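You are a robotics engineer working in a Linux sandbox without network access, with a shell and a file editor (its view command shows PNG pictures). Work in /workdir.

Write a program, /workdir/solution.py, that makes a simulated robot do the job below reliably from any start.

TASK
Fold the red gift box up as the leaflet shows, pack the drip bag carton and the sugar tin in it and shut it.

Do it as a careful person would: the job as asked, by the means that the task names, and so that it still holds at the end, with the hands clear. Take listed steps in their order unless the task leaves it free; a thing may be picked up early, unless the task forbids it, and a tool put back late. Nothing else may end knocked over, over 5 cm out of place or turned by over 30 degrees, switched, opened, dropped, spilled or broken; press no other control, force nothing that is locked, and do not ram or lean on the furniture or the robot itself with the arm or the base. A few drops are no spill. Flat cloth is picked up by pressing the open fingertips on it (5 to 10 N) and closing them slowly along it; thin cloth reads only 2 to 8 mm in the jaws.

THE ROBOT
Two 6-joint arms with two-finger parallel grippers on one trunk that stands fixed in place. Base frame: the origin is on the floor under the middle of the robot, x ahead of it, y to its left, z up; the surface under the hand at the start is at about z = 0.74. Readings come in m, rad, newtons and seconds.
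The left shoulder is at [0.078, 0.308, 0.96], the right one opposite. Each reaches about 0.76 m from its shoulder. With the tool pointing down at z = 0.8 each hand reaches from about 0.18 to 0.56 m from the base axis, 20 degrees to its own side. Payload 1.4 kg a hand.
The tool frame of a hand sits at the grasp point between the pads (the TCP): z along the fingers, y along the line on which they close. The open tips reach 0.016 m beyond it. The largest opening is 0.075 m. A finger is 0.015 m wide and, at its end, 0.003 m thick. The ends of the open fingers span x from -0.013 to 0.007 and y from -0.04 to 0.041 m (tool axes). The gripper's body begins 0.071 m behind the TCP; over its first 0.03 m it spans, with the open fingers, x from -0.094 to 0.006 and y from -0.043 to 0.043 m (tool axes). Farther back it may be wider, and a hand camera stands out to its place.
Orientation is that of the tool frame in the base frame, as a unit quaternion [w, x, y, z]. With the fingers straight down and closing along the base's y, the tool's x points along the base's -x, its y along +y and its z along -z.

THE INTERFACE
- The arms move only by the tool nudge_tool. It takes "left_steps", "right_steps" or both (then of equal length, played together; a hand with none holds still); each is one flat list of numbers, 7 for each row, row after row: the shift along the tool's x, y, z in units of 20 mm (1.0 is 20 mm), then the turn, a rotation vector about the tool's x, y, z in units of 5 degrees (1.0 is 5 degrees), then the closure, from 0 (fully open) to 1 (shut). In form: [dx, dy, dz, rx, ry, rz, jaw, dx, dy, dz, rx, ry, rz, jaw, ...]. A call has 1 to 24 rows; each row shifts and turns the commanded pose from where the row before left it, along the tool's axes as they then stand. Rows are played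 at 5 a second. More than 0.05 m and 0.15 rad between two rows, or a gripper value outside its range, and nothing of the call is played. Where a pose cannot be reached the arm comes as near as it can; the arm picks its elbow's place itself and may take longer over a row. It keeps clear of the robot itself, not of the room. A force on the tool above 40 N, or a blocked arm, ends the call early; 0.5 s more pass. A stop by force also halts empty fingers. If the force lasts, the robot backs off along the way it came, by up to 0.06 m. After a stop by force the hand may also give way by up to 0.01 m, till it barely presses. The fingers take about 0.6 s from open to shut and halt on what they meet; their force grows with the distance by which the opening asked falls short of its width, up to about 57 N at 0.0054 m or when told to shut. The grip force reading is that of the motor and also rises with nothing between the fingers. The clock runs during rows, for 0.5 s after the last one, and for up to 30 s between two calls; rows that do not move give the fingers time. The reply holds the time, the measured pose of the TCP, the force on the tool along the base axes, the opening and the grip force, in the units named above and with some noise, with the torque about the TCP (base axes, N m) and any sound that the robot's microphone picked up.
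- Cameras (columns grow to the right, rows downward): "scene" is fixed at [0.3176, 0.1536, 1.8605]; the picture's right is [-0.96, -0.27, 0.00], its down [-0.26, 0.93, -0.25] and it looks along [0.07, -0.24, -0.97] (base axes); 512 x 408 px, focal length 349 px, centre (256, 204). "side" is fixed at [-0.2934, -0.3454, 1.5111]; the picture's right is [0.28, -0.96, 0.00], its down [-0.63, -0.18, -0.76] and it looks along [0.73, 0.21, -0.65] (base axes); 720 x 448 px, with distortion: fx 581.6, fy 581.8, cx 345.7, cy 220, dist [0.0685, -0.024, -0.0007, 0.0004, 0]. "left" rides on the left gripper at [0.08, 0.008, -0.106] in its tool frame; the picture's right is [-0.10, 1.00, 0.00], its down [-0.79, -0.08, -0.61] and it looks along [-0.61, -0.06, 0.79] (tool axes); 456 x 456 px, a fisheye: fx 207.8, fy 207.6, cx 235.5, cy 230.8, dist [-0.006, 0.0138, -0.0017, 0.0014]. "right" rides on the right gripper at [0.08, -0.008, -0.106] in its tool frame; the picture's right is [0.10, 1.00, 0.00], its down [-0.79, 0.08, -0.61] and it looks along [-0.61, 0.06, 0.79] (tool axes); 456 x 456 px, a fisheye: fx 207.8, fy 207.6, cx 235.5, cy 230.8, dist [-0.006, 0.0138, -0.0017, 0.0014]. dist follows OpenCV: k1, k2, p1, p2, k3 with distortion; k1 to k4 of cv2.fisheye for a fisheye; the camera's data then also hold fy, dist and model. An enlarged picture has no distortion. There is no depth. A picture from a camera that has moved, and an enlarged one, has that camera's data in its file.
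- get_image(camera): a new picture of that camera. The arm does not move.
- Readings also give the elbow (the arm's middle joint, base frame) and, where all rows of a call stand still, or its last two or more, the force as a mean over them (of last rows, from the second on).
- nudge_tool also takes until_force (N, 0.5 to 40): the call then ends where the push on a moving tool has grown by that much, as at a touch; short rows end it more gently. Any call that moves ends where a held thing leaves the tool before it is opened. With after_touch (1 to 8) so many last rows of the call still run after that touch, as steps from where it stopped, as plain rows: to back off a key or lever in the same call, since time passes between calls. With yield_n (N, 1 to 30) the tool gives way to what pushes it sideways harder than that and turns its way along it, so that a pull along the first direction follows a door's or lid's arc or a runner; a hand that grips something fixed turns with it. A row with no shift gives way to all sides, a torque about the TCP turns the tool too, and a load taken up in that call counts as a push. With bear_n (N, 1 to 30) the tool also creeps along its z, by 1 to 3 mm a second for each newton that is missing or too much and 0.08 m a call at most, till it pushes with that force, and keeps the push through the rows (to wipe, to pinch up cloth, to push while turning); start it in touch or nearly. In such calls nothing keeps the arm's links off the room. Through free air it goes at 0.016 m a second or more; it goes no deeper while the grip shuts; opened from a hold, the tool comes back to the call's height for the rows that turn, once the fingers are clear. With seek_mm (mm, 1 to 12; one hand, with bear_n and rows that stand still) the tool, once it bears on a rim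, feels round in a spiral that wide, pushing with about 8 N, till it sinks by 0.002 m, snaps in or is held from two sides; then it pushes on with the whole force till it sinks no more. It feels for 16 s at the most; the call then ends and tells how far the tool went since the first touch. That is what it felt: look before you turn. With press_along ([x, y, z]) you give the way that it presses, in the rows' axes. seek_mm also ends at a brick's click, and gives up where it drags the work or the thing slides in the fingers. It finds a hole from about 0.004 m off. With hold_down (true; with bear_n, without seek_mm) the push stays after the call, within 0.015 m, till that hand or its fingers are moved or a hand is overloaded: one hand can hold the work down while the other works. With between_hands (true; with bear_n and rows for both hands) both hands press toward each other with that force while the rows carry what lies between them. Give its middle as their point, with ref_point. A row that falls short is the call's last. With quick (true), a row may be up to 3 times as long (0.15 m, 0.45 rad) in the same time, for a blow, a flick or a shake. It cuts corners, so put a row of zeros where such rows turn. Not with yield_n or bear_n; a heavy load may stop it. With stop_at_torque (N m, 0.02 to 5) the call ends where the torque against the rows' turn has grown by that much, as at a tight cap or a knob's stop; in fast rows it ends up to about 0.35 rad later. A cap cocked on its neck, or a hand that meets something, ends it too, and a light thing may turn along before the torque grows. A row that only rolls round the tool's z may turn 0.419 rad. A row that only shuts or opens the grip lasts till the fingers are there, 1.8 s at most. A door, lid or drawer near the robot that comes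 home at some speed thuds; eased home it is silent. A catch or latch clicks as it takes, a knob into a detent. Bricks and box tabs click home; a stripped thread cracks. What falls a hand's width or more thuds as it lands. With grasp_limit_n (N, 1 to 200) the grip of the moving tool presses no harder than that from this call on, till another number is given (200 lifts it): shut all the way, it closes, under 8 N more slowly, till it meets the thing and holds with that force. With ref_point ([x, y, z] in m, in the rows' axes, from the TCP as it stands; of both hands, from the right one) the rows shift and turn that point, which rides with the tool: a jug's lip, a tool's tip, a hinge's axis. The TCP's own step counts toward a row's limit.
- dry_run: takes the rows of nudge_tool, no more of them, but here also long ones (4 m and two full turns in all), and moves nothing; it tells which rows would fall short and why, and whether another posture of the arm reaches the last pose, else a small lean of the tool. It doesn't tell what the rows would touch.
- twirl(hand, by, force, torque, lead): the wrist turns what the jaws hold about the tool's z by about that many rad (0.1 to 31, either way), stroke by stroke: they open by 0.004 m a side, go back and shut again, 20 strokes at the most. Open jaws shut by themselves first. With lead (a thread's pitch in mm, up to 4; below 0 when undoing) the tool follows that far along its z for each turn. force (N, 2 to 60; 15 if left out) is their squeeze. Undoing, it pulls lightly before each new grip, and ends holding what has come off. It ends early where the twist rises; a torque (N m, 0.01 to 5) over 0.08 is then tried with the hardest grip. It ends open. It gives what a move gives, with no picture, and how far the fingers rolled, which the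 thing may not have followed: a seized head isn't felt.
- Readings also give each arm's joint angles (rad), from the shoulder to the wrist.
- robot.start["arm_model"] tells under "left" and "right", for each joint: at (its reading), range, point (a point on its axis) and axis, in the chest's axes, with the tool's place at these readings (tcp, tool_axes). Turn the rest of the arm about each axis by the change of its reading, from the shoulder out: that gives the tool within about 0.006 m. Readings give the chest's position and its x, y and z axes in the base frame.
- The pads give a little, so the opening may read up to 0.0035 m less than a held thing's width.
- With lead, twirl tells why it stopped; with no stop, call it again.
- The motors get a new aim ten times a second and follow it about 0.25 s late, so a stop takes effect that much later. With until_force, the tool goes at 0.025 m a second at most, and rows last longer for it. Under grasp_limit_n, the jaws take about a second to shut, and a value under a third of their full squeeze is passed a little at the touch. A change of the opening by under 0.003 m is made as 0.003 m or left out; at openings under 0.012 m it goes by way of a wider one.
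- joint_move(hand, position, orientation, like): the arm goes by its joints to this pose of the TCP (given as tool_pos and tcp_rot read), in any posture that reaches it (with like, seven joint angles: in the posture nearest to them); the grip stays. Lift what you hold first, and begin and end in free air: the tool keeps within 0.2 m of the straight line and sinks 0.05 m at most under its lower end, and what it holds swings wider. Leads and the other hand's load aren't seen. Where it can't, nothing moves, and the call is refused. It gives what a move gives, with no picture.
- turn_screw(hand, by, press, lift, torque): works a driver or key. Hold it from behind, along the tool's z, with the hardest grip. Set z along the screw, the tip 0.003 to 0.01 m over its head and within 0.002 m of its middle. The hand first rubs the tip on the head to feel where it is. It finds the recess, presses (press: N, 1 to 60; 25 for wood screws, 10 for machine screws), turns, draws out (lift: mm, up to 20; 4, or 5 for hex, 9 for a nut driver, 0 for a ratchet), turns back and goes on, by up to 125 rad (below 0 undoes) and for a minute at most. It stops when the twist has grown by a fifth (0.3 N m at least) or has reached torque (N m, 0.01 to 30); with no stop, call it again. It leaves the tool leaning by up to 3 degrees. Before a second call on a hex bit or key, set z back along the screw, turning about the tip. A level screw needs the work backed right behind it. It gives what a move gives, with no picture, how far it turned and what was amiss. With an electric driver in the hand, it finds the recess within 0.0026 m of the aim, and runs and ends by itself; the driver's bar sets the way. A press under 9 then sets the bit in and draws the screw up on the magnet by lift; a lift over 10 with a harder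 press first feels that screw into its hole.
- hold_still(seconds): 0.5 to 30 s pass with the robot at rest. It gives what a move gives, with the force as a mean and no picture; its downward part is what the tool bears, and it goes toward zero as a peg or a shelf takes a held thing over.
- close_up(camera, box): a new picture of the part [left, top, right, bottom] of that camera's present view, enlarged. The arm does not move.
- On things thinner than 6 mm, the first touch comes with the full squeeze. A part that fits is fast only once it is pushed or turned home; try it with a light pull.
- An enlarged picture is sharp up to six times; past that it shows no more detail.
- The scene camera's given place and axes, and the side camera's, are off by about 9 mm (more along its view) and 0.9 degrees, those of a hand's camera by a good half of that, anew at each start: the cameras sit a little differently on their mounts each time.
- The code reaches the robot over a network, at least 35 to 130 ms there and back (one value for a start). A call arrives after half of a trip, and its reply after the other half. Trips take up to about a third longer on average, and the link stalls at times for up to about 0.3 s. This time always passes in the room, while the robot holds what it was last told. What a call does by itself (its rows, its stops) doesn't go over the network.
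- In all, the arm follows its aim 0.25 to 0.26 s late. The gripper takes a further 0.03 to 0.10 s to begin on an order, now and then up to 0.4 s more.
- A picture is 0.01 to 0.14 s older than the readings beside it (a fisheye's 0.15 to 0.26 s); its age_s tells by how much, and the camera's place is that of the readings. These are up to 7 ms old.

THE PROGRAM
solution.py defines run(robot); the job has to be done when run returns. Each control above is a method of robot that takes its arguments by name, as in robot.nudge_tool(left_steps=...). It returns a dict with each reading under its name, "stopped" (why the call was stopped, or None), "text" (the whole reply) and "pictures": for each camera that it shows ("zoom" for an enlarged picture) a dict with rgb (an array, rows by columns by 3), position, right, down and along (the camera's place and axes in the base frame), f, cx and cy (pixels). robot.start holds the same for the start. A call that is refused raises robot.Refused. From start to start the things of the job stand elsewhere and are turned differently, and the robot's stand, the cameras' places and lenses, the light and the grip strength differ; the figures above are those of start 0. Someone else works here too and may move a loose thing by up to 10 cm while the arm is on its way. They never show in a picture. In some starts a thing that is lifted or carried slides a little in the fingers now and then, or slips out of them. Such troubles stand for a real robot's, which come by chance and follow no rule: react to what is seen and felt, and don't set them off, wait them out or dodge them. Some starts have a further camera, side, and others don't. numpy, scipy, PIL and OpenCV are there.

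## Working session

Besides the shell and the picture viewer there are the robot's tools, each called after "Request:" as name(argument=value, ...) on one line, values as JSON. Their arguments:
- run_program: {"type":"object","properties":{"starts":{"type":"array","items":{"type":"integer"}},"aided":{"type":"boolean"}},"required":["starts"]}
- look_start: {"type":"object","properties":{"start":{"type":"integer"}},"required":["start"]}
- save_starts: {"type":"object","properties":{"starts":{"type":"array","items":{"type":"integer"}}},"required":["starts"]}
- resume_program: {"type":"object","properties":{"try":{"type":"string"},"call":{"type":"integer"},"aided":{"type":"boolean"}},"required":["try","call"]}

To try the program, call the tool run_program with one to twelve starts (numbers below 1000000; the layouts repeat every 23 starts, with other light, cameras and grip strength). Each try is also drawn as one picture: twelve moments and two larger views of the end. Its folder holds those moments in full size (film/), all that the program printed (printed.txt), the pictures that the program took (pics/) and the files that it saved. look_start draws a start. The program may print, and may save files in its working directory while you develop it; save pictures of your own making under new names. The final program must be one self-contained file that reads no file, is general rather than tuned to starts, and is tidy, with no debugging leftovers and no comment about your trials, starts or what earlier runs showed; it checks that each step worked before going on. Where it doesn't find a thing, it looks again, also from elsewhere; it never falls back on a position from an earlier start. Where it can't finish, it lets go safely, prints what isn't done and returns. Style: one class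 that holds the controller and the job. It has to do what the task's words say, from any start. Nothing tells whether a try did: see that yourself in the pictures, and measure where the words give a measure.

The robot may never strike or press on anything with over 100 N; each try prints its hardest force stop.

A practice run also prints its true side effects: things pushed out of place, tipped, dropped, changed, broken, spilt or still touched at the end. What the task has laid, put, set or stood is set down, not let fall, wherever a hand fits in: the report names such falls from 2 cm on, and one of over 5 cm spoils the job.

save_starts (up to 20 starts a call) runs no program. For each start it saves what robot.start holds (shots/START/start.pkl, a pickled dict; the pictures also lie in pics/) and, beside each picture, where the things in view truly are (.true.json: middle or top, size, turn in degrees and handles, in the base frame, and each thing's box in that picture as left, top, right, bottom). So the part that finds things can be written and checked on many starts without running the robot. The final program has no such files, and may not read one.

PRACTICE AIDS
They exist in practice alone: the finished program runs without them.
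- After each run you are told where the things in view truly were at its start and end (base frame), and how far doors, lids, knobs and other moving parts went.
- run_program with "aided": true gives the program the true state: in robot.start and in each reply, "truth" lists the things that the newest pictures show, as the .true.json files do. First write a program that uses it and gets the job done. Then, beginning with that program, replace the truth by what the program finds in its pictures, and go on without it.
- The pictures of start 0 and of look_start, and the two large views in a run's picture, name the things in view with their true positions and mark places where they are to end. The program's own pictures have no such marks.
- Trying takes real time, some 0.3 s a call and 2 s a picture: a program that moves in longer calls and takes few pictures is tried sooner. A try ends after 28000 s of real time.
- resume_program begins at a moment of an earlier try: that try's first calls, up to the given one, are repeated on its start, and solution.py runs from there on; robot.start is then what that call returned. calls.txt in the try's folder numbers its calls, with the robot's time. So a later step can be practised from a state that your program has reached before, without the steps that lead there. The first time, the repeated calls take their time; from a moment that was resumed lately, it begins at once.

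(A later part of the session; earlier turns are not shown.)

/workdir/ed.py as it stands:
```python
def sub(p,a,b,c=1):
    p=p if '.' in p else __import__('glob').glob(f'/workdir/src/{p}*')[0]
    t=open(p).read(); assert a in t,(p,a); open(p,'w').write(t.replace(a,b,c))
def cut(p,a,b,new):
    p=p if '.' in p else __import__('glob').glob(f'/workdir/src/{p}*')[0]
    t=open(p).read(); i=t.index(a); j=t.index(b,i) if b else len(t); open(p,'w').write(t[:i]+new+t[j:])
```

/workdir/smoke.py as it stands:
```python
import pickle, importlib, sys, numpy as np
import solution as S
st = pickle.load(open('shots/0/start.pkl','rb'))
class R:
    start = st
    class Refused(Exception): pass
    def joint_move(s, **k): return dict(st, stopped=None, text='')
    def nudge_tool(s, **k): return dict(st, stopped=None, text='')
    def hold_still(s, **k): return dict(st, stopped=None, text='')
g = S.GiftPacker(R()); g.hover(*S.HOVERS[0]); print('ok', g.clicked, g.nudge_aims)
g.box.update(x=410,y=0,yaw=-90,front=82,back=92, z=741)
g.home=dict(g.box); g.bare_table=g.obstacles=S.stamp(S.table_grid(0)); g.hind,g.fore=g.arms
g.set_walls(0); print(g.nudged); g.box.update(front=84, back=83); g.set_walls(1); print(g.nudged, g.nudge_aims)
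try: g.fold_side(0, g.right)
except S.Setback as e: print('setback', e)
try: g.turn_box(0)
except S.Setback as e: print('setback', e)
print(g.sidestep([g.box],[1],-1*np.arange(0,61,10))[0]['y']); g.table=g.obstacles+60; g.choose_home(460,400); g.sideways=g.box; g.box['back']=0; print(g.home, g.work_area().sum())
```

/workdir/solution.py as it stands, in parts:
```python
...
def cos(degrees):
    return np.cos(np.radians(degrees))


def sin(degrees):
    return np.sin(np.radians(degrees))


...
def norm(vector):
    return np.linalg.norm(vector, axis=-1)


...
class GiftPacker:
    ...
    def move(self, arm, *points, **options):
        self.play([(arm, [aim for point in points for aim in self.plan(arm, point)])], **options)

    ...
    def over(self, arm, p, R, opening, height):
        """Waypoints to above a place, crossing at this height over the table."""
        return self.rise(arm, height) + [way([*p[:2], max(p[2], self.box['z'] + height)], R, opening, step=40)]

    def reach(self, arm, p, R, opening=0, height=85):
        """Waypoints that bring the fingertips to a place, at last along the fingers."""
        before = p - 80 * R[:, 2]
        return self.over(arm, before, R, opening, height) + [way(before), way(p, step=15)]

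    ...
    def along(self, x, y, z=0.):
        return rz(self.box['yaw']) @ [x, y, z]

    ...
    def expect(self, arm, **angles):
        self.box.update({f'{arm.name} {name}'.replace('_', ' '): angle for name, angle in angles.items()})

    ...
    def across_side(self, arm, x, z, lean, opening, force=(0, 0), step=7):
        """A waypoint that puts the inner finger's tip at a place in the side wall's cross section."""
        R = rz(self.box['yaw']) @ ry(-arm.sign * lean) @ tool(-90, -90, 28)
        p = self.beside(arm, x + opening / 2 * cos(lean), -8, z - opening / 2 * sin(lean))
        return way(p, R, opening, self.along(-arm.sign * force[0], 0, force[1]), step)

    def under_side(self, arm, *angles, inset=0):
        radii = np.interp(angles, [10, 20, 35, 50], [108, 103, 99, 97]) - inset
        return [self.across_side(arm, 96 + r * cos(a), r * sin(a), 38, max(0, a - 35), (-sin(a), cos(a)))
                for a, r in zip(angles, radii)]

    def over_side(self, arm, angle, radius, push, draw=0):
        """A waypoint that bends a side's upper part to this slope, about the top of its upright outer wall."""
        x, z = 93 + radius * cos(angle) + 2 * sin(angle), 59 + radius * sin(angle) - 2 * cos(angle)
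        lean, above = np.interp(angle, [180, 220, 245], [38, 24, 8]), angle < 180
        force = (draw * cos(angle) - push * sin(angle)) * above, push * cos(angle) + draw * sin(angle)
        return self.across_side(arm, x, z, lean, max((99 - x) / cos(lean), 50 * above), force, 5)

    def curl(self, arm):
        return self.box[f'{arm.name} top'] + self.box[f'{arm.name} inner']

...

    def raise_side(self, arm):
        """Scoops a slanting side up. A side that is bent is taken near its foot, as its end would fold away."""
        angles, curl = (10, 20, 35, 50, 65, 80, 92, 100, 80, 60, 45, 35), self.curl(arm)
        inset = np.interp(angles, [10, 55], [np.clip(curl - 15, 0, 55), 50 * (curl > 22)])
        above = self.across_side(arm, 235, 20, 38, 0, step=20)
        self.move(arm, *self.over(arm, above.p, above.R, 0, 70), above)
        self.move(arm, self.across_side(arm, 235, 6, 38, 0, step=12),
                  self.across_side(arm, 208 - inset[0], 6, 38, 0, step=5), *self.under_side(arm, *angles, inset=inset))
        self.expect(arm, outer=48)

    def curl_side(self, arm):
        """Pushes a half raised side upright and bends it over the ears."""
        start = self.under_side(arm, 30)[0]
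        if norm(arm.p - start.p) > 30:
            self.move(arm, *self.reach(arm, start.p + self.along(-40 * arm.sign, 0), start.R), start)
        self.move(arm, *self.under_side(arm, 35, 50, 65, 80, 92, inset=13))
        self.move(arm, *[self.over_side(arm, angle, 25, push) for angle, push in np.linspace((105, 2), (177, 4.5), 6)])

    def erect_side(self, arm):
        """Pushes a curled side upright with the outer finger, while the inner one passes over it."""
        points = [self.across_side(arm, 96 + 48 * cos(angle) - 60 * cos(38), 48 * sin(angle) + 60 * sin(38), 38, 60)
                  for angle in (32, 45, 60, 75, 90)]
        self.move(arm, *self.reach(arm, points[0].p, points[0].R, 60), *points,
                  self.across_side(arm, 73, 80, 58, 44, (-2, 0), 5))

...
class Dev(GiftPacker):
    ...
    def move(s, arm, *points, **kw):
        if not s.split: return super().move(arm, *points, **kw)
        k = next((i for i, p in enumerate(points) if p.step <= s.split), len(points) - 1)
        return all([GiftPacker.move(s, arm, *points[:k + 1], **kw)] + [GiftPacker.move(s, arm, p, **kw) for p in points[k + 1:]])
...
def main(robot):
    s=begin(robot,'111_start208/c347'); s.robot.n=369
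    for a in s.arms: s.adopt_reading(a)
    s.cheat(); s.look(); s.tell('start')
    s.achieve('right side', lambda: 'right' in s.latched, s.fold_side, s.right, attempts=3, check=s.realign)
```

```bash
cd /workdir && cat src/e_move.py; grep -n "def lift_edge" -A28 src/*.py
```

```text
# Where the hands look at the flat blank from: x, y and z from its middle, and the hand's turn as tool() takes it.
FIRST_STATIONS = [(0, 100, 160, 150, 140, 12), (50, -20, 110, 200, 140, 30), (-20, 0, 90, 90, 190, 25),
                  (-30, 90, 80, 200, 60, 35)]
SECOND_STATIONS = [(60, 120, 110, 110, 80, 30), (0, -40, 70, 180, 100, 50), (-40, 130, 60, 220, 140, 10),
                   (-30, -20, 110, 130, 120, 5), (10, 80, 70, 180, 180, 30)]
# How a wall is nudged in (1) or out (-1): how far from its crease and its middle, and the hand's turn.
NUDGES = {('back', 1): (37, 80, -95, 8, 63), ('back', -1): (50, 45, -120, -70, 35),
          ('front', 1): (48, 65, 10, -45, 27), ('front', -1): (50, 45, -150, 30, 25)}
# How the tuck flap is led in: angles of the lid and the flap, the hand's tilt and opening, and its push along Y and Z.
TUCKING = [(36, 86, 30, 41, (1, -1.5)), (37, 98, 32, 40, (2, -2)), (39, 108, 34, 38, (2.5, -2.5)),
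           (42, 116, 35, 36, (3, -3)), (46, 118, 36, 35, (3, -3)), (51, 119, 38, 34, (3, -3.5)),
           (57, 119, 38, 34, (3, -3.5)), (63, 119, 38, 34, (3, -4)), (68, 116, 38, 34, (2.5, -4)),
           (70, 108, 38, 36, (1.5, -4))]
HOVERS = [(270, 450, 1000), (380, 330, 950), (300, 180, 985)]


class Trouble(Exception):
    """The job cannot go on."""


class Setback(Exception):
    """A step has failed and may be tried again."""


def between(start, end, least=1):
    """Aims (place, turn, opening) that lead from one to another in steps that a row can take."""
    shift, turn = end[0] - start[0], rotvec(start[1].T @ end[1])
    count = max(least, int(max(norm(shift) / 48, norm(turn) / .145)) + 1)
    return [(start[0] + share * shift, start[1] @ rot(share * turn), end[2])
            for share in np.arange(1, count + 1) / count]


def level(tracks):
    """Makes the hands' lists of aims equally long."""
    length = max(len(aims) for _, aims in tracks)
    return [(arm, aims + aims[-1:] * (length - len(aims))) for arm, aims in tracks]


def way(p=None, R=None, opening=None, force=NONE, step=30., rest=0):
    """A waypoint of the fingertips: the force they are to exert there, the mm a row, and rows of rest after it."""
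    return SimpleNamespace(p=p, R=R, opening=opening, force=np.asarray(force, float), step=step, rest=rest)


class GiftPacker:
    def __init__(self, robot):
        self.robot = robot
        self.reading, self.clicked = robot.start, False
        self.left, self.right = self.arms = [self.make_arm('left', 1), self.make_arm('right', -1)]
        self.scene = make_view(robot.start['pictures']['scene'])
        self.scene_errors = np.zeros(6)
        self.box = dict(dict.fromkeys(PANELS, 0.), z=741.5)
        self.sessions, self.places, self.latched = [], {}, set()
        self.nudge_aims, self.nudged = {(wall, face): 87 - 2 * face for wall, face in NUDGES}, {}
        self.table = self.bare_table = self.obstacles = None
        self.home = self.sideways = self.fore = self.hind = self.seen = None

    def make_arm(self, name, sign):
        start = self.robot.start
        model, chest = start['arm_model'][name], np.array(start['chest position'])
        turn = from_axes(*model['tool_axes'])
        low, high = np.array(model['range'])[JOINTS].T
        arm = SimpleNamespace(
            name=name, sign=sign, zero=np.array(model['at'])[JOINTS], low=low, high=high, turn=turn,
            points=(np.array(model['point'])[JOINTS] + chest) * 1000, axes=unit(np.array(model['axis'])[JOINTS]),
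            tip=(np.array(model['tcp']) + chest) * 1000 + turn @ TIP, errors=np.zeros(len(ERROR_SPREAD)),
            opening=WIDE, sightings=[])
        self.adopt_reading(arm)
        tcp, R = self.read_pose(arm)
        view = make_view(start['pictures'][name])
        arm.camera, arm.view = (R.T @ (view.p - tcp) - TIP, R.T @ view.R), view
        return arm

    # ------------------------------------------------------------ moving

    def other(self, arm):
        return self.right if arm is self.left else self.left

    def hear(self, reply):
        self.clicked |= 'click' in str(reply.get('heard'))
        return reply

    def joints(self, arm):
        return np.array(self.reading[f'{arm.name}_joint angles'])[JOINTS]

    def gap(self, arm):
        return self.reading[f'{arm.name}_opening'] * 1000

    def read_pose(self, arm):
        R = Rotation.from_quat(np.roll(self.reading[f'{arm.name}_tcp_rot'], -1)).as_matrix()
        return np.array(self.reading[f'{arm.name}_tool_pos']) * 1000, R

    def command_reading(self, arm):
        """Commands the pose that is read, so that the pose from which the next rows count is known."""
        try:
            self.hear(self.robot.joint_move(hand=arm.name, position=list(self.reading[f'{arm.name}_tool_pos']),
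                                            orientation=list(self.reading[f'{arm.name}_tcp_rot']),
                                            like=list(self.reading[f'{arm.name}_joint angles'])))
        except self.robot.Refused as refusal:
            print(f'{arm.name} hand: {refusal}')
        arm.sent = (*self.read_pose(arm), arm.opening)
        return arm.sent

    def adopt_reading(self, arm):
        arm.aim = self.command_reading(arm)
        arm.order, arm.lag, arm.force = self.joints(arm), np.zeros(6), NONE
        arm.q = arm.order + arm.errors[:6]
        arm.p, arm.R = true_pose(arm, arm.order, arm.errors)

    def push(self, arm):
        """The force that the fingertips exert, from how far the soft joints are held off their orders."""
        q = self.joints(arm)
        A = levers(arm, q) / (STIFFNESS * FRICTION)[:, None]
        return np.linalg.lstsq(A, (arm.order - arm.lag - q) / FRICTION, rcond=None)[0]

    def links(self, arm, force=NONE):
        q = self.joints(arm)
        return q + slack(arm, q, arm.lag, force)

    def felt(self, arm):
        """Where the fingertips truly are."""
        return true_pose(arm, self.links(arm, self.push(arm)), arm.errors)[0]

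    def plan(self, arm, point):
        """The aims for one waypoint. Turns are made joint by joint, so that the wrist stays within its range."""
        p0, R0, q0, force0, opening0 = arm.p, arm.R, arm.q, arm.force, arm.opening
        p1 = p0 if point.p is None else np.asarray(point.p, float)
        R1 = R0 if point.R is None else point.R
        opening1 = opening0 if point.opening is None else point.opening
        turn = rotvec(R1 @ R0.T)
        far = norm(turn) > .8
        q1 = solve(arm, p1, R1)[0] if far else q0
        sweep = abs(q1 - q0).sum() if far else norm(turn)
        count = int(max(norm(p1 - p0) / point.step, sweep / min(.12, point.step / 100),
                        norm(point.force - force0) * 3 / point.step)) + 1
        aims = []
        for share in np.arange(1, count + 1) / count:
            if far and share < 1:
                R = true_pose(arm, q0 + share * (q1 - q0) - arm.errors[:6], arm.errors)[1]
            else:
                R = rot(turn * share) @ R0
            arm.p, arm.R, arm.force = p0 + share * (p1 - p0), R, force0 + share * (point.force - force0)
            arm.opening = opening0 + share * (opening1 - opening0)
            aims += self.order(arm)
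        return aims + aims[-1:] * point.rest

    def order(self, arm):
        """Aims for the arm's new target, which is set off by what its force and the joints' friction will take."""
        q = solve(arm, arm.p, arm.R, arm.q)[0]
        arm.lag, arm.q = np.clip(arm.lag + 2 * (q - arm.q), -FRICTION, FRICTION), q
        motors = q - arm.errors[:6] - slack(arm, q, arm.lag, arm.force)
        arm.order = np.clip(motors + arm.lag + levers(arm, q) @ arm.force / STIFFNESS, arm.low, arm.high)
        tip, R = chain(arm, arm.order)[:2]
        before, arm.aim = arm.aim, (tip - R @ TIP, R, arm.opening)
        return between(before, arm.aim)

    def rows(self, arm, aims):
        rows = []
        for aim in aims:
            (p0, R0, _), (p1, R1, opening), arm.sent = arm.sent, aim, aim
            rows += [*(p1 - p0) @ R0 / 20, *np.degrees(rotvec(R0.T @ R1)) / 5, np.clip(1 - opening / WIDE, 0, 1)]
        return [float(value) for value in rows]

    def play(self, tracks, **options):
        """Plays the aims of one hand or both.

        A call that ends early resets the commands of both arms. After a mere slip, a row that fell a little
        short or a single jolt on the resting hand, the hands go on from where they are.
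        """
        tracks, breaks = level(tracks), 0
        while tracks[0][1]:
            steps = {f'{arm.name}_steps': self.rows(arm, aims[:24]) for arm, aims in tracks}
            self.reading = self.hear(self.robot.nudge_tool(**steps, **options))
            short = re.search(r'out of reach.*', self.reading['text'])
            why = self.reading['stopped'] or (short and short[0])
            if not why:
                tracks = [(arm, aims[24:]) for arm, aims in tracks]
                continue
            breaks += 1
            jolt = len(tracks) == 1 and f'{self.other(tracks[0][0]).name} hand' in why
            if breaks > 4 or not (jolt or re.search('left the tool|out of reach', why)):
                for arm in self.arms:
                    self.adopt_reading(arm)
                raise Setback(why)
            row = re.search(r'row (\d+)', why)
            rest = {arm.name: aims[int(row[1]) + 1 if row else 1:] for arm, aims in tracks}
            ahead = [rest.get(arm.name) or [arm.aim] for arm in self.arms]
            tracks = level([(arm, between(self.command_reading(arm), aims[0], 4) + aims[1:])
                            for arm, aims in zip(self.arms, ahead)])

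    def move(self, arm, *points, **options):
        self.play([(arm, [aim for point in points for aim in self.plan(arm, point)])], **options)

    def move_both(self, *pairs):
        """Moves the hands in step through pairs of waypoints, the left hand's first."""
        tracks = [(arm, []) for arm in self.arms]
        for pair in pairs:
            tracks = level([(arm, aims + self.plan(arm, point)) for (arm, aims), point in zip(tracks, pair)])
        self.play(tracks)

    def trace(self, arm, points):
        """Takes a hand through waypoints one by one, each set off by what it fell short of those before."""
        off = NONE
        for point in points:
            self.move(arm, way(point.p + off, point.R, point.opening, point.force, point.step))
            off = np.clip(off + .7 * (point.p - self.felt(arm)), -12, 12)

    def settle(self, arm):
        self.trace(arm, [way(arm.p, step=3)] * 3)

    def wait(self, seconds):
        self.reading = self.hear(self.robot.hold_still(seconds=float(seconds)))

    def rise(self, arm, height):
        """Waypoints that draw a hand back along its fingers, then up to this height over the table."""
        top = self.box['z'] + height
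        back = arm.p - arm.R[:, 2] * np.clip(top - arm.p[2], 0, 85)
        return [way(step=15), way(back, step=20), way([*back[:2], max(top, back[2])])]

    def over(self, arm, p, R, opening, height):
        """Waypoints to above a place, crossing at this height over the table."""
        return self.rise(arm, height) + [way([*p[:2], max(p[2], self.box['z'] + height)], R, opening, step=40)]

    def reach(self, arm, p, R, opening=0, height=85):
        """Waypoints that bring the fingertips to a place, at last along the fingers."""
        before = p - 80 * R[:, 2]
        return self.over(arm, before, R, opening, height) + [way(before), way(p, step=15)]

    def park(self, *arms):
        """Takes hands to beside the work, from where their cameras overlook it."""
        for arm in arms:
            place = np.array([340, 395 * arm.sign, 965.])
            if norm(arm.p - place) > 1:
                self.move(arm, *self.over(arm, place, tool(170 * arm.sign, 124 * arm.sign, 41), WIDE, 120))

    def hover(self, x, y, z):
        for arm in self.arms:
            self.move(arm, *self.over(arm, np.array([x, y * arm.sign, z], float), tool(180), WIDE, 200))

    def at(self, x, y, z=0., box=None):
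        """A point of the box frame in the base frame."""
        box = box or self.box
        return rz(box['yaw']) @ [x, y, z] + [box['x'], box['y'], box['z']]

    def along(self, x, y, z=0.):
        return rz(self.box['yaw']) @ [x, y, z]

    def in_box_frame(self, p):
        return (p - self.at(0, 0)) @ rz(self.box['yaw'])

    def hand(self, camera, toward=0., lean=0.):
        """A turn of the hand, by azimuths in the box frame."""
        return rz(self.box['yaw']) @ tool(camera, toward, lean)
src/h_walls.py:23:    def lift_edge(self, arm, name, length, aside, camera, angle, push):
src/h_walls.py-24-        """Sets a flat run of panels aslant: one finger's pad presses on its cut edge and rolls up with it."""
src/h_walls.py-25-        out = self.on_panel(name, 0, length)[1]
src/h_walls.py-26-
src/h_walls.py-27-        def at_edge(a, off=NONE, push=0., lift=0., step=5.):
src/h_walls.py-28-            edge, radial, normal = self.on_panel(name, a, length, aside)
src/h_walls.py-29-            R = tool(self.box['yaw'] + camera, azimuth(out), max(12 - a, -10))
src/h_walls.py-30-            finger = R[:, 1] * np.sign(R[:, 1] @ out) * 17
src/h_walls.py-31-            return way(edge - HALF * normal - finger + off, R, 34, lift * normal - push * radial, step)
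src/h_walls.py-32-
src/h_walls.py-33-        landing = at_edge(0, 8 * out)
src/h_walls.py-34-        self.move(arm, *self.over(arm, landing.p, landing.R, 34, 90), at_edge(0, 8 * out + 12 * UP, step=20))
src/h_walls.py-35-        self.move(arm, landing, way(rest=2), at_edge(0, 8 * out, 0, -3), at_edge(0, NONE, 2, -2.5, 3),
src/h_walls.py-36-                  at_edge(0, NONE, max(push, 7), -2.5))
src/h_walls.py-37-        self.move(arm, at_edge(0, NONE, push, -1))
src/h_walls.py-38-        give = (arm.p - self.felt(arm)) @ out
src/h_walls.py-39-        for a in np.arange(4, angle + 1, 4):
src/h_walls.py-40-            self.move(arm, at_edge(a, NONE, push, .5, 2.5))
src/h_walls.py-41-            if (arm.p - self.felt(arm)) @ self.on_panel(name, a, 0)[1] > give + 5:
src/h_walls.py-42-                break
src/h_walls.py-43-        self.wait(10)
src/h_walls.py-44-        self.move(arm, at_edge(a, NONE, 3, 0, 10), at_edge(a, 30 * out, step=15))
src/h_walls.py-45-
src/h_walls.py-46-    def overfold(self, arm, name, radius, aside, turn, start, goal, force, dwell, increase=20.):
src/h_walls.py-47-        """Pushes a panel round to well past its place, holds it there for its crease to set, and lets it back."""
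src/h_walls.py-48-        def touching(a, push=0., step=6):
src/h_walls.py-49-            return self.against(name, a, radius, aside, turn(a), push, step)
src/h_walls.py-50-
src/h_walls.py-51-        self.move(arm, *[touching(*point) for point in np.linspace((start, force / 5), (goal - 25, force), 9)])
```

```bash
cd /workdir && python - <<'E'
from ed import *
cut('i_','    def under_side','    def over_side','''    def under_side(self, arm, angles, radius, opens=False):
        """Waypoints that swing a side up from beneath, no farther from its foot than this radius."""
        radii = np.minimum(np.interp(angles, [10, 20, 35, 50], [108, 103, 99, 97]), radius)
        return [self.across_side(arm, 96 + r * cos(a), r * sin(a), 38, opens * max(0, a - 35), (-sin(a), cos(a)))
                for a, r in zip(angles, radii)]

''')
cut('i_','    def raise_side','    def erect_side','''    def raise_side(self, arm):
        """Scoops a slanting side up. A side that is bent is taken nearer its foot, as its end would fold away."""
        radius = 108 if self.curl(arm) < 20 else 81 if self.curl(arm) < 60 else 49
        above = self.across_side(arm, 235, 20, 38, 0, step=20)
        self.move(arm, *self.over(arm, above.p, above.R, 0, 70), above)
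        self.move(arm, self.across_side(arm, 235, 6, 38, 0, step=12),
                  self.across_side(arm, 100 + radius, 6, 38, 0, step=5),
                  *self.under_side(arm, (10, 20, 35, 50, 65, 80, 92, 100, 80, 60, 45, 35), radius))
        self.expect(arm, outer=48)

    def curl_side(self, arm):
        """Pushes a half raised side upright and bends it over the ears."""
        start, = self.under_side(arm, [30], 100)
        if norm(arm.p - start.p) > 30:
            self.move(arm, *self.reach(arm, start.p + self.along(-40 * arm.sign, 0), start.R), start)
        self.move(arm, *self.under_side(arm, (35, 50, 65, 80, 92), 84.5, opens=True))
        self.move(arm, *[self.over_side(arm, angle, 25, push) for angle, push in np.linspace((105, 2), (177, 4.5), 6)])

''')
E
sed -i "1s/.*/watch('raise_side',split=7)/" main10.tmp && ./mk - < main10.tmp; sed -n '/def under_side/,/def over_side/p' solution.py
```

```text
    def under_side(self, arm, angles, radius, opens=False):
        """Waypoints that swing a side up from beneath, no farther from its foot than this radius."""
        radii = np.minimum(np.interp(angles, [10, 20, 35, 50], [108, 103, 99, 97]), radius)
        return [self.across_side(arm, 96 + r * cos(a), r * sin(a), 38, opens * max(0, a - 35), (-sin(a), cos(a)))
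                for a, r in zip(angles, radii)]

    def over_side(self, arm, angle, radius, push, draw=0):
```

Request:
resume_program(try="110_start208", call=369, aided=true)

```text
start 208: the program ran to its end; ended at 1240 s after 119 calls; force stops 0; side effects: none; picture: runs/118_start208/film.png
truly, at the start (base frame, m): red gift box middle [0.446, -0.007, 0.742], turned -59.0 degrees; drip bag carton middle [0.507, 0.315, 0.749], turned -146.0 degrees; red gift box inside top [0.45, -0.005, 0.743], turned -59.0 degrees; sugar tin middle [0.461, -0.354, 0.749], turned -160.0 degrees; red gift box left inner wall middle [0.348, 0.154, 0.742], turned to 0.0 degrees (shut 90.0, open 0.0); red gift box left wall top middle [0.365, 0.127, 0.742], turned to 0.0 degrees (shut 90.0, open 0.0); red gift box left front ear middle [0.317, 0.048, 0.742], turned to -0.0 degrees (shut 90.0, open 0.0); red gift box left outer wall middle [0.382, 0.098, 0.742], turned to -0.0 degrees (shut 90.0, open 0.0); red gift box right front ear middle [0.435, -0.146, 0.742], turned to -0.0 degrees (shut 90.0, open 0.0); red gift box front wall middle [0.375, -0.05, 0.742], turned to 0.0 degrees (shut 90.0, open 0.0); red gift box left back ear middle [0.457, 0.133, 0.742], turned to 0.0 degrees (shut 90.0, open 0.0); red gift box right outer wall middle [0.51, -0.112, 0.742], turned to -0.0 degrees (shut 90.0, open 0.0); red gift box right wall top middle [0.527, -0.14, 0.742], turned to 0.0 degrees (shut 90.0, open 0.0); red gift box right inner wall middle [0.544, -0.168, 0.742], turned to 0.0 degrees (shut 90.0, open 0.0); red gift box back wall middle [0.518, 0.037, 0.742], turned to -0.0 degrees (shut 90.0, open 0.0); red gift box left lid wing middle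 [0.534, 0.168, 0.742], turned to 0.0 degrees (shut 90.0, open 0.0)
truly, at the end (base frame, m): red gift box middle [0.409, 0.007, 0.742], turned -89.0 degrees; drip bag carton middle [0.539, 0.366, 0.749], turned -146.0 degrees; red gift box inside top [0.413, 0.007, 0.743], turned -89.0 degrees; sugar tin middle [0.461, -0.354, 0.749], turned -160.0 degrees; red gift box left inner wall middle [0.405, 0.195, 0.743], turned to -0.0 degrees (shut 90.0, open 0.0); red gift box left wall top middle [0.406, 0.163, 0.742], turned to -0.0 degrees (shut 90.0, open 0.0); red gift box left lid wing middle [0.495, 0.112, 0.843], turned to 0.1 degrees (shut 90.0, open 0.0); red gift box right lid wing middle [0.499, -0.095, 0.843], turned to -0.1 degrees (shut 90.0, open 0.0); red gift box right wall top middle [0.411, -0.083, 0.801], turned to 93.2 degrees (shut 90.0, open 0.0); red gift box left outer wall middle [0.406, 0.13, 0.742], turned to 0.5 degrees (shut 90.0, open 0.0); red gift box left front ear middle [0.376, 0.096, 0.771], turned to 91.1 degrees (shut 90.0, open 0.0); red gift box right front ear middle [0.379, -0.084, 0.771], turned to 89.5 degrees (shut 90.0, open 0.0); red gift box right outer wall middle [0.411, -0.087, 0.772], turned to 89.5 degrees (shut 90.0, open 0.0); red gift box right inner wall middle [0.41, -0.08, 0.772], turned to 86.1 degrees (shut 90.0, open 0.0); red gift box left back ear middle [0.438, 0.097, 0.771], turned to 90.0 degrees (shut 90.0, open 0.0); red gift box right back ear middle [0.442, -0.083, 0.771], turned to 89.5 degrees (shut 90.0, open 0.0)
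truly, parts that move: red gift box left inner wall turns from 90 (shut) to 0 (open) degrees: 0 at the start, 0 to 0 on the way, -0 at the end; red gift box left wall top turns from 90 (shut) to 0 (open) degrees: 0 at the start, 0 to 0 on the way, -0 at the end; red gift box left front ear turns from 90 (shut) to 0 (open) degrees: -0 at the start, -0 to 91.2 on the way, 91.1 at the end; red gift box left outer wall turns from 90 (shut) to 0 (open) degrees: -0 at the start, -0 to 1 on the way, 0.5 at the end; red gift box right front ear turns from 90 (shut) to 0 (open) degrees: -0 at the start, -0 to 92.2 on the way, 89.5 at the end; red gift box front wall turns from 90 (shut) to 0 (open) degrees: 0 at the start, 0 to 89.3 on the way, 88.3 at the end; red gift box left back ear turns from 90 (shut) to 0 (open) degrees: 0 at the start, 0 to 90.1 on the way, 90 at the end; red gift box right outer wall turns from 90 (shut) to 0 (open) degrees: -0 at the start, -0 to 90.5 on the way, 89.5 at the end
right side: the tabs are not home
```

```bash
cd /workdir && grep -E "=|STOP|HEARD|>>" runs/118_start208/log.txt | cut -c1-150
```

```text
[375] start dbox [ 1 -1  0  0  0] LBE=90 RFE=92 RI=33 RT=1
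>> fold_side 
[378] r [235  -8  20] e[-3 -4 -3] F[ 1 -1  2] o0  front=89
[379] r [181  -8   6] e[ 3  0 -3] F[-1  0  0] o0  RI=46 RT=5
[380] r [176  -8  14] e[ 0 -2  1] F[0 0 1] o0  RO=8
[381] r [172  -8  28] e[-1 -3  1] F[-1  1  0] o0  RI=47 RO=11 RT=6
[382] r [162  -8  46] e[ 2 -1 -1] F[-2  1  0] o0  RO=20
[383] r [148  -8  62] e[ 3 -1 -2] F[-1  0  1] o0  RI=50 RO=34 RT=8
[384] r [130  -8  73] e[0 3 4] F[-1  0  0] o0  RI=49 RO=51
[385] r [110  -8  80] e[-1  5  5] F[-1  0  0] o0  RI=47 RO=67
[386] r [93 -8 81] e[-2  5  5] F[-1  0  0] o0  RI=45 RO=80 RT=6
[387] r [82 -8 80] e[-3  4  4] F[ 0 -1  1] o0  RO=88
[388] r [110  -8  80] e[-2  4  6] F[-2  1 -2] o0  RI=43 RO=71 RT=5
[389] r [136  -8  70] e[-2  0  3] F[-1  1 -1] o0  RI=36 RO=56 RT=2
[390] r [153  -8  57] e[-4  0  3] F[0 0 0] o0  RI=34 RO=43
[391] r [162  -8  46] e[-2  0  3] F[-1  1 -1] o0  RO=42 RT=1
[395]   dwell  RFE=89 RI=128 RO=87 RT=9
   STOPPED 397 stopped in row 1 (right hand): the held thing left the tool; the commanded pose is now the measured one
[448]  dbox [ 2 -1  0  0  0] RI=80 RO=52 RT=34
>> fold_side 1
[454]   dwell  RBE=89 RI=68 RO=89 RT=94
[456]   dwell  RI=92 RT=67
   HEARD 470 heard: click, click
```

```bash
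cd /workdir && sed -i 's/s.robot.n=369/s.robot.n=431/' main10.tmp && ./mk - < main10.tmp && tail -7 solution.py
```

```text
        f.__name__ = n; setattr(Dev, n, f)
watch('raise_side',split=7)
def main(robot):
    s=begin(robot,'111_start208/c347'); s.robot.n=431
    for a in s.arms: s.adopt_reading(a)
    s.cheat(); s.look(); s.tell('start')
    s.achieve('right side', lambda: 'right' in s.latched, s.fold_side, s.right, attempts=3, check=s.realign)
```

Request:
resume_program(try="110_start208", call=431, aided=true)

```text
start 208: the program ran to its end; ended at 1408 s after 121 calls; force stops 0; side effects: none; picture: runs/119_start208/film.png
truly, at the start (base frame, m): red gift box middle [0.446, -0.007, 0.742], turned -59.0 degrees; drip bag carton middle [0.507, 0.315, 0.749], turned -146.0 degrees; red gift box inside top [0.45, -0.005, 0.743], turned -59.0 degrees; sugar tin middle [0.461, -0.354, 0.749], turned -160.0 degrees; red gift box left inner wall middle [0.348, 0.154, 0.742], turned to 0.0 degrees (shut 90.0, open 0.0); red gift box left wall top middle [0.365, 0.127, 0.742], turned to 0.0 degrees (shut 90.0, open 0.0); red gift box left front ear middle [0.317, 0.048, 0.742], turned to -0.0 degrees (shut 90.0, open 0.0); red gift box left outer wall middle [0.382, 0.098, 0.742], turned to -0.0 degrees (shut 90.0, open 0.0); red gift box right front ear middle [0.435, -0.146, 0.742], turned to -0.0 degrees (shut 90.0, open 0.0); red gift box front wall middle [0.375, -0.05, 0.742], turned to 0.0 degrees (shut 90.0, open 0.0); red gift box left back ear middle [0.457, 0.133, 0.742], turned to 0.0 degrees (shut 90.0, open 0.0); red gift box right outer wall middle [0.51, -0.112, 0.742], turned to -0.0 degrees (shut 90.0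, open 0.0); red gift box right wall top middle [0.527, -0.14, 0.742], turned to 0.0 degrees (shut 90.0, open 0.0); red gift box right inner wall middle [0.544, -0.168, 0.742], turned to 0.0 degrees (shut 90.0, open 0.0); red gift box back wall middle [0.518, 0.037, 0.742], turned to -0.0 degrees (shut 90.0, open 0.0); red gift box left lid wing middle [0.534, 0.168, 0.742], turned to 0.0 degrees (shut 90.0, open 0.0)
truly, at the end (base frame, m): red gift box middle [0.407, 0.006, 0.742], turned -89.0 degrees; drip bag carton middle [0.539, 0.366, 0.749], turned -146.0 degrees; red gift box inside top [0.411, 0.006, 0.743], turned -89.0 degrees; sugar tin middle [0.461, -0.354, 0.749], turned -160.0 degrees; red gift box left inner wall middle [0.404, 0.194, 0.743], turned to 0.0 degrees (shut 90.0, open 0.0); red gift box left wall top middle [0.404, 0.161, 0.743], turned to 0.0 degrees (shut 90.0, open 0.0); red gift box left lid wing middle [0.494, 0.111, 0.843], turned to 0.1 degrees (shut 90.0, open 0.0); red gift box right lid wing middle [0.497, -0.096, 0.843], turned to -0.1 degrees (shut 90.0, open 0.0); red gift box right wall top middle [0.409, -0.085, 0.801], turned to 93.6 degrees (shut 90.0, open 0.0); red gift box left outer wall middle [0.405, 0.129, 0.742], turned to 0.8 degrees (shut 90.0, open 0.0); red gift box left front ear middle [0.375, 0.095, 0.771], turned to 90.9 degrees (shut 90.0, open 0.0); red gift box right front ear middle [0.378, -0.085, 0.771], turned to 89.5 degrees (shut 90.0, open 0.0); red gift box right outer wall middle [0.409, -0.088, 0.772], turned to 89.5 degrees (shut 90.0, open 0.0); red gift box right inner wall middle [0.409, -0.081, 0.771], turned to 85.7 degrees (shut 90.0, open 0.0); red gift box left back ear middle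 [0.437, 0.096, 0.771], turned to 89.8 degrees (shut 90.0, open 0.0); red gift box right back ear middle [0.44, -0.084, 0.771], turned to 89.5 degrees (shut 90.0, open 0.0)
truly, parts that move: red gift box left inner wall turns from 90 (shut) to 0 (open) degrees: 0 at the start, 0 to 0 on the way, 0 at the end; red gift box left wall top turns from 90 (shut) to 0 (open) degrees: 0 at the start, 0 to 0 on the way, 0 at the end; red gift box left front ear turns from 90 (shut) to 0 (open) degrees: -0 at the start, -0 to 91 on the way, 90.9 at the end; red gift box left outer wall turns from 90 (shut) to 0 (open) degrees: -0 at the start, -0 to 1.2 on the way, 0.8 at the end; red gift box right front ear turns from 90 (shut) to 0 (open) degrees: -0 at the start, -0 to 92.1 on the way, 89.5 at the end; red gift box front wall turns from 90 (shut) to 0 (open) degrees: 0 at the start, 0 to 90 on the way, 88.1 at the end; red gift box left back ear turns from 90 (shut) to 0 (open) degrees: 0 at the start, 0 to 89.9 on the way, 89.8 at the end; red gift box right outer wall turns from 90 (shut) to 0 (open) degrees: -0 at the start, -0 to 90.5 on the way, 89.5 at the end
right side: the tabs are not home
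```

```bash
cd /workdir && grep -E "=|STOP|HEARD|>>" runs/119_start208/log.txt | cut -c1-130; ./mk && python smoke.py | tail -3; python unused.py; awk 'length>120' solution.py; wc solution.py; cp -r src old/src_120; cp solution.py old/solution_120.py
```

```text
[437] start dbox [ 1 -2  0  0  0] front=86 LBE=90 RI=44 RO=22 RT=26
>> fold_side 
[440] r [235  -8  20] e[ 1  0 -1] F[0 0 0] o0  RFE=92
[442] r [144  -8   9] e[0 2 1] F[ 0 -1  1] o0  RO=25
[443] r [142  -8  17] e[-2  2  2] F[0 0 0] o0  RO=33
[444] r [136  -8  28] e[-3  2  3] F[ 1 -1  2] o0  RO=45
[445] r [127  -8  38] e[-2  2  1] F[ 1 -1  2] o0  RO=55
[446] r [117  -8  44] e[ 1  1 -2] F[ 0 -1  2] o0  RO=65
[447] r [105  -8  48] e[ 2  1 -2] F[-1  0  1] o0  RO=79
[448] r [94 -8 49] e[ 3  1 -2] F[-1  0  1] o0  RBE=90 RO=90
[450] r [105  -8  48] e[ 1 -1 -2] F[-1  0  0] o0  RBE=89 RO=81
[451] r [120  -8  42] e[-3 -1  1] F[0 0 0] o0  RO=66
[452] r [131  -8  35] e[-5 -1  2] F[0 0 0] o0  RO=54
[453] r [136  -8  28] e[-5  0  3] F[0 0 0] o0  RO=47
[457]   dwell  RFE=89 RI=87 RO=87 RT=61
[507]  dbox [ 1 -1  0  0  0] RFE=91 RI=72 RO=50 RT=35
>> turn_box 
[510]   pinch 2.3 dbox [ 1 -3  0  0  0] back=86 front=90
[519]  dbox [ 1 -1  0  0  0] front=88
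>> fold_side 1
[525]   dwell  RFE=89 RI=66 RO=89 RT=95
[527]   dwell  RI=88 RT=71
   HEARD 535 heard: click, click
setback the fingers did not shut on one panel
0
{'x': np.float64(400.0), 'y': 0, 'z': 741, 'yaw': -90} 18173.0
unused ['__init__']
undefined set()
no attr set()
 1829 11262 93327 solution.py
```

Request:
run_program(starts=[230,231,232,233,234,235,236,237,238,239,240,241])

```text
start 230: the program ran to its end; ended at 1562 s after 629 calls; force stops 0; side effects: none; picture: runs/120_start230/film.png
truly, at the start (base frame, m): red gift box middle [0.478, -0.076, 0.748], turned -97.0 degrees; drip bag carton middle [0.609, 0.228, 0.756], turned 20.0 degrees; red gift box inside top [0.482, -0.077, 0.75], turned -97.0 degrees; sugar tin middle [0.293, -0.398, 0.756], turned -60.0 degrees; red gift box right front ear middle [0.382, -0.179, 0.748], turned to -0.0 degrees (shut 90.0, open 0.0); red gift box right wall top middle [0.458, -0.231, 0.748], turned to 0.0 degrees (shut 90.0, open 0.0); red gift box right outer wall middle [0.462, -0.198, 0.748], turned to -0.0 degrees (shut 90.0, open 0.0); red gift box right inner wall middle [0.454, -0.263, 0.748], turned to 0.0 degrees (shut 90.0, open 0.0); red gift box front wall middle [0.396, -0.066, 0.748], turned to 0.0 degrees (shut 90.0, open 0.0); red gift box right back ear middle [0.545, -0.2, 0.748], turned to 0.0 degrees (shut 90.0, open 0.0); red gift box back wall middle [0.561, -0.087, 0.748], turned to -0.0 degrees (shut 90.0, open 0.0); red gift box left front ear middle [0.411, 0.047, 0.748], turned to -0.0 degrees (shut 90.0, open 0.0); red gift box right lid wing middle [0.629, -0.2, 0.748], turned to 0.0 degrees (shut 90.0, open 0.0); red gift box left outer wall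 middle [0.494, 0.046, 0.748], turned to -0.0 degrees (shut 90.0, open 0.0); red gift box lid middle [0.642, -0.098, 0.748], turned to -0.0 degrees (shut 90.0, open 0.0); red gift box left wall top middle [0.498, 0.078, 0.748], turned to 0.0 degrees (shut 90.0, open 0.0)
truly, at the end (base frame, m): red gift box middle [0.414, -0.008, 0.748], turned -92.0 degrees; drip bag carton middle [0.414, -0.005, 0.759], turned -92.0 degrees; red gift box inside top [0.418, -0.008, 0.75], turned -92.0 degrees; sugar tin middle [0.414, -0.009, 0.777], turned 88.0 degrees; leaflet middle [0.64, -0.488, 0.879], turned -119.0 degrees; red gift box right wall top middle [0.411, -0.098, 0.807], turned to 93.4 degrees (shut 90.0, open 0.0); red gift box right front ear middle [0.381, -0.097, 0.777], turned to 89.5 degrees (shut 90.0, open 0.0); red gift box right outer wall middle [0.411, -0.101, 0.778], turned to 89.5 degrees (shut 90.0, open 0.0); red gift box left wall top middle [0.417, 0.082, 0.807], turned to 93.7 degrees (shut 90.0, open 0.0); red gift box right inner wall middle [0.411, -0.094, 0.778], turned to 85.9 degrees (shut 90.0, open 0.0); red gift box right lid wing middle [0.412, -0.088, 0.783], turned to 94.5 degrees (shut 90.0, open 0.0); red gift box right back ear middle [0.441, -0.099, 0.776], turned to 89.5 degrees (shut 90.0, open 0.0); red gift box left front ear middle [0.387, 0.083, 0.777], turned to 89.5 degrees (shut 90.0, open 0.0); red gift box left outer wall middle [0.417, 0.085, 0.778], turned to 89.5 degrees (shut 90.0, open 0.0); red gift box left inner wall middle [0.417, 0.078, 0.778], turned to 85.6 degrees (shut 90.0, open 0.0); red gift box left lid wing middle [0.418, 0.073, 0.783], turned to 92.2 degrees (shut 90.0, open 0.0)
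truly, parts that move: red gift box right front ear turns from 90 (shut) to 0 (open) degrees: -0 at the start, -27.9 to 155.7 on the way, 89.5 at the end; red gift box right wall top turns from 90 (shut) to 0 (open) degrees: 0 at the start, 0 to 98.3 on the way, 93.4 at the end; red gift box right outer wall turns from 90 (shut) to 0 (open) degrees: -0 at the start, -0 to 90.4 on the way, 89.5 at the end; red gift box right inner wall turns from 90 (shut) to 0 (open) degrees: 0 at the start, 0 to 107.9 on the way, 85.9 at the end; red gift box front wall turns from 90 (shut) to 0 (open) degrees: 0 at the start, 0 to 146.7 on the way, 89.2 at the end; red gift box right back ear turns from 90 (shut) to 0 (open) degrees: 0 at the start, -76 to 152.7 on the way, 89.5 at the end; red gift box back wall turns from 90 (shut) to 0 (open) degrees: -0 at the start, -0.1 to 160.3 on the way, 91.2 at the end; red gift box left front ear turns from 90 (shut) to 0 (open) degrees: -0 at the start, -27.9 to 151.4 on the way, 89.5 at the end
The box is folded, packed and shut.

start 231: the program ran to its end; ended at 1552 s after 626 calls; force stops 0; side effects: none; picture: runs/120_start231/film.png
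truly, at the start (base frame, m): red gift box middle [0.446, -0.007, 0.751], turned -59.0 degrees; drip bag carton middle [0.507, 0.315, 0.759], turned -146.0 degrees; red gift box inside top [0.45, -0.005, 0.753], turned -59.0 degrees; sugar tin middle [0.461, -0.354, 0.759], turned -160.0 degrees; red gift box left inner wall middle [0.348, 0.154, 0.751], turned to 0.0 degrees (shut 90.0, open 0.0); red gift box left wall top middle [0.365, 0.127, 0.751], turned to 0.0 degrees (shut 90.0, open 0.0); red gift box left outer wall middle [0.382, 0.098, 0.751], turned to -0.0 degrees (shut 90.0, open 0.0); red gift box left front ear middle [0.317, 0.048, 0.751], turned to -0.0 degrees (shut 90.0, open 0.0); red gift box right front ear middle [0.435, -0.146, 0.751], turned to -0.0 degrees (shut 90.0, open 0.0); red gift box front wall middle [0.375, -0.05, 0.751], turned to 0.0 degrees (shut 90.0, open 0.0); red gift box left back ear middle [0.457, 0.133, 0.751], turned to 0.0 degrees (shut 90.0, open 0.0); red gift box right outer wall middle [0.51, -0.112, 0.751], turned to -0.0 degrees (shut 90.0, open 0.0); red gift box right wall top middle [0.527, -0.14, 0.751], turned to 0.0 degrees (shut 90.0, open 0.0); red gift box right inner wall middle [0.544, -0.168, 0.751], turned to 0.0 degrees (shut 90.0, open 0.0); red gift box left lid wing middle [0.534, 0.168, 0.751], turned to 0.0 degrees (shut 90.0, open 0.0); red gift box back wall middle [0.518, 0.037, 0.751], turned to -0.0 degrees (shut 90.0, open 0.0)
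truly, at the end (base frame, m): red gift box middle [0.413, 0.004, 0.751], turned -89.0 degrees; drip bag carton middle [0.412, 0.004, 0.762], turned 90.0 degrees; red gift box inside top [0.417, 0.004, 0.753], turned -89.0 degrees; sugar tin middle [0.411, 0.001, 0.78], turned -91.0 degrees; red gift box right wall top middle [0.414, -0.086, 0.81], turned to 93.6 degrees (shut 90.0, open 0.0); red gift box left wall top middle [0.411, 0.094, 0.81], turned to 93.7 degrees (shut 90.0, open 0.0); red gift box right front ear middle [0.383, -0.086, 0.78], turned to 89.5 degrees (shut 90.0, open 0.0); red gift box left front ear middle [0.381, 0.094, 0.78], turned to 89.5 degrees (shut 90.0, open 0.0); red gift box right outer wall middle [0.414, -0.089, 0.781], turned to 89.5 degrees (shut 90.0, open 0.0); red gift box left outer wall middle [0.411, 0.098, 0.781], turned to 89.5 degrees (shut 90.0, open 0.0); red gift box right inner wall middle [0.414, -0.082, 0.781], turned to 85.7 degrees (shut 90.0, open 0.0); red gift box left inner wall middle [0.411, 0.091, 0.781], turned to 85.6 degrees (shut 90.0, open 0.0); red gift box right lid wing middle [0.414, -0.077, 0.786], turned to 91.8 degrees (shut 90.0, open 0.0); red gift box left lid wing middle [0.412, 0.085, 0.786], turned to 91.8 degrees (shut 90.0, open 0.0); red gift box left back ear middle [0.441, 0.095, 0.779], turned to 89.5 degrees (shut 90.0, open 0.0); red gift box right back ear middle [0.443, -0.086, 0.779], turned to 89.5 degrees (shut 90.0, open 0.0)
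truly, parts that move: red gift box left inner wall turns from 90 (shut) to 0 (open) degrees: 0 at the start, 0 to 105.9 on the way, 85.6 at the end; red gift box left wall top turns from 90 (shut) to 0 (open) degrees: 0 at the start, 0 to 98.6 on the way, 93.7 at the end; red gift box left outer wall turns from 90 (shut) to 0 (open) degrees: -0 at the start, -0.3 to 90.4 on the way, 89.5 at the end; red gift box left front ear turns from 90 (shut) to 0 (open) degrees: -0 at the start, -27.4 to 152 on the way, 89.5 at the end; red gift box right front ear turns from 90 (shut) to 0 (open) degrees: -0 at the start, -27.4 to 161.1 on the way, 89.5 at the end; red gift box front wall turns from 90 (shut) to 0 (open) degrees: 0 at the start, 0 to 146.2 on the way, 89.2 at the end; red gift box left back ear turns from 90 (shut) to 0 (open) degrees: 0 at the start, -76.6 to 154.1 on the way, 89.5 at the end; red gift box right outer wall turns from 90 (shut) to 0 (open) degrees: -0 at the start, -0.3 to 90.4 on the way, 89.5 at the end
The box is folded, packed and shut.

start 232: the program ran to its end; ended at 1623 s after 659 calls; force stops 0; side effects: none; picture: runs/120_start232/film.png
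truly, at the start (base frame, m): red gift box middle [0.315, 0.004, 0.751], turned -73.0 degrees; drip bag carton middle [0.353, 0.331, 0.759], turned -40.0 degrees; red gift box inside top [0.318, 0.005, 0.753], turned -73.0 degrees; sugar tin middle [0.501, -0.225, 0.759], turned -54.0 degrees; red gift box left outer wall middle [0.278, 0.121, 0.751], turned to -0.0 degrees (shut 90.0, open 0.0); red gift box left wall top middle [0.268, 0.152, 0.751], turned to 0.0 degrees (shut 90.0, open 0.0); red gift box left back ear middle [0.359, 0.137, 0.751], turned to 0.0 degrees (shut 90.0, open 0.0); red gift box left inner wall middle [0.258, 0.183, 0.751], turned to 0.0 degrees (shut 90.0, open 0.0); red gift box left front ear middle [0.202, 0.088, 0.751], turned to -0.0 degrees (shut 90.0, open 0.0); red gift box back wall middle [0.394, 0.029, 0.751], turned to -0.0 degrees (shut 90.0, open 0.0); red gift box left lid wing middle [0.442, 0.152, 0.751], turned to 0.0 degrees (shut 90.0, open 0.0); red gift box front wall middle [0.235, -0.021, 0.751], turned to 0.0 degrees (shut 90.0, open 0.0); red gift box lid middle [0.472, 0.053, 0.751], turned to -0.0 degrees (shut 90.0, open 0.0); red gift box right back ear middle [0.427, -0.08, 0.751], turned to 0.0 degrees (shut 90.0, open 0.0); red gift box right outer wall middle [0.351, -0.114, 0.751], turned to -0.0 degrees (shut 90.0, open 0.0); red gift box tuck flap middle [0.547, 0.077, 0.751], turned to -0.0 degrees (shut 90.0, open 0.0)
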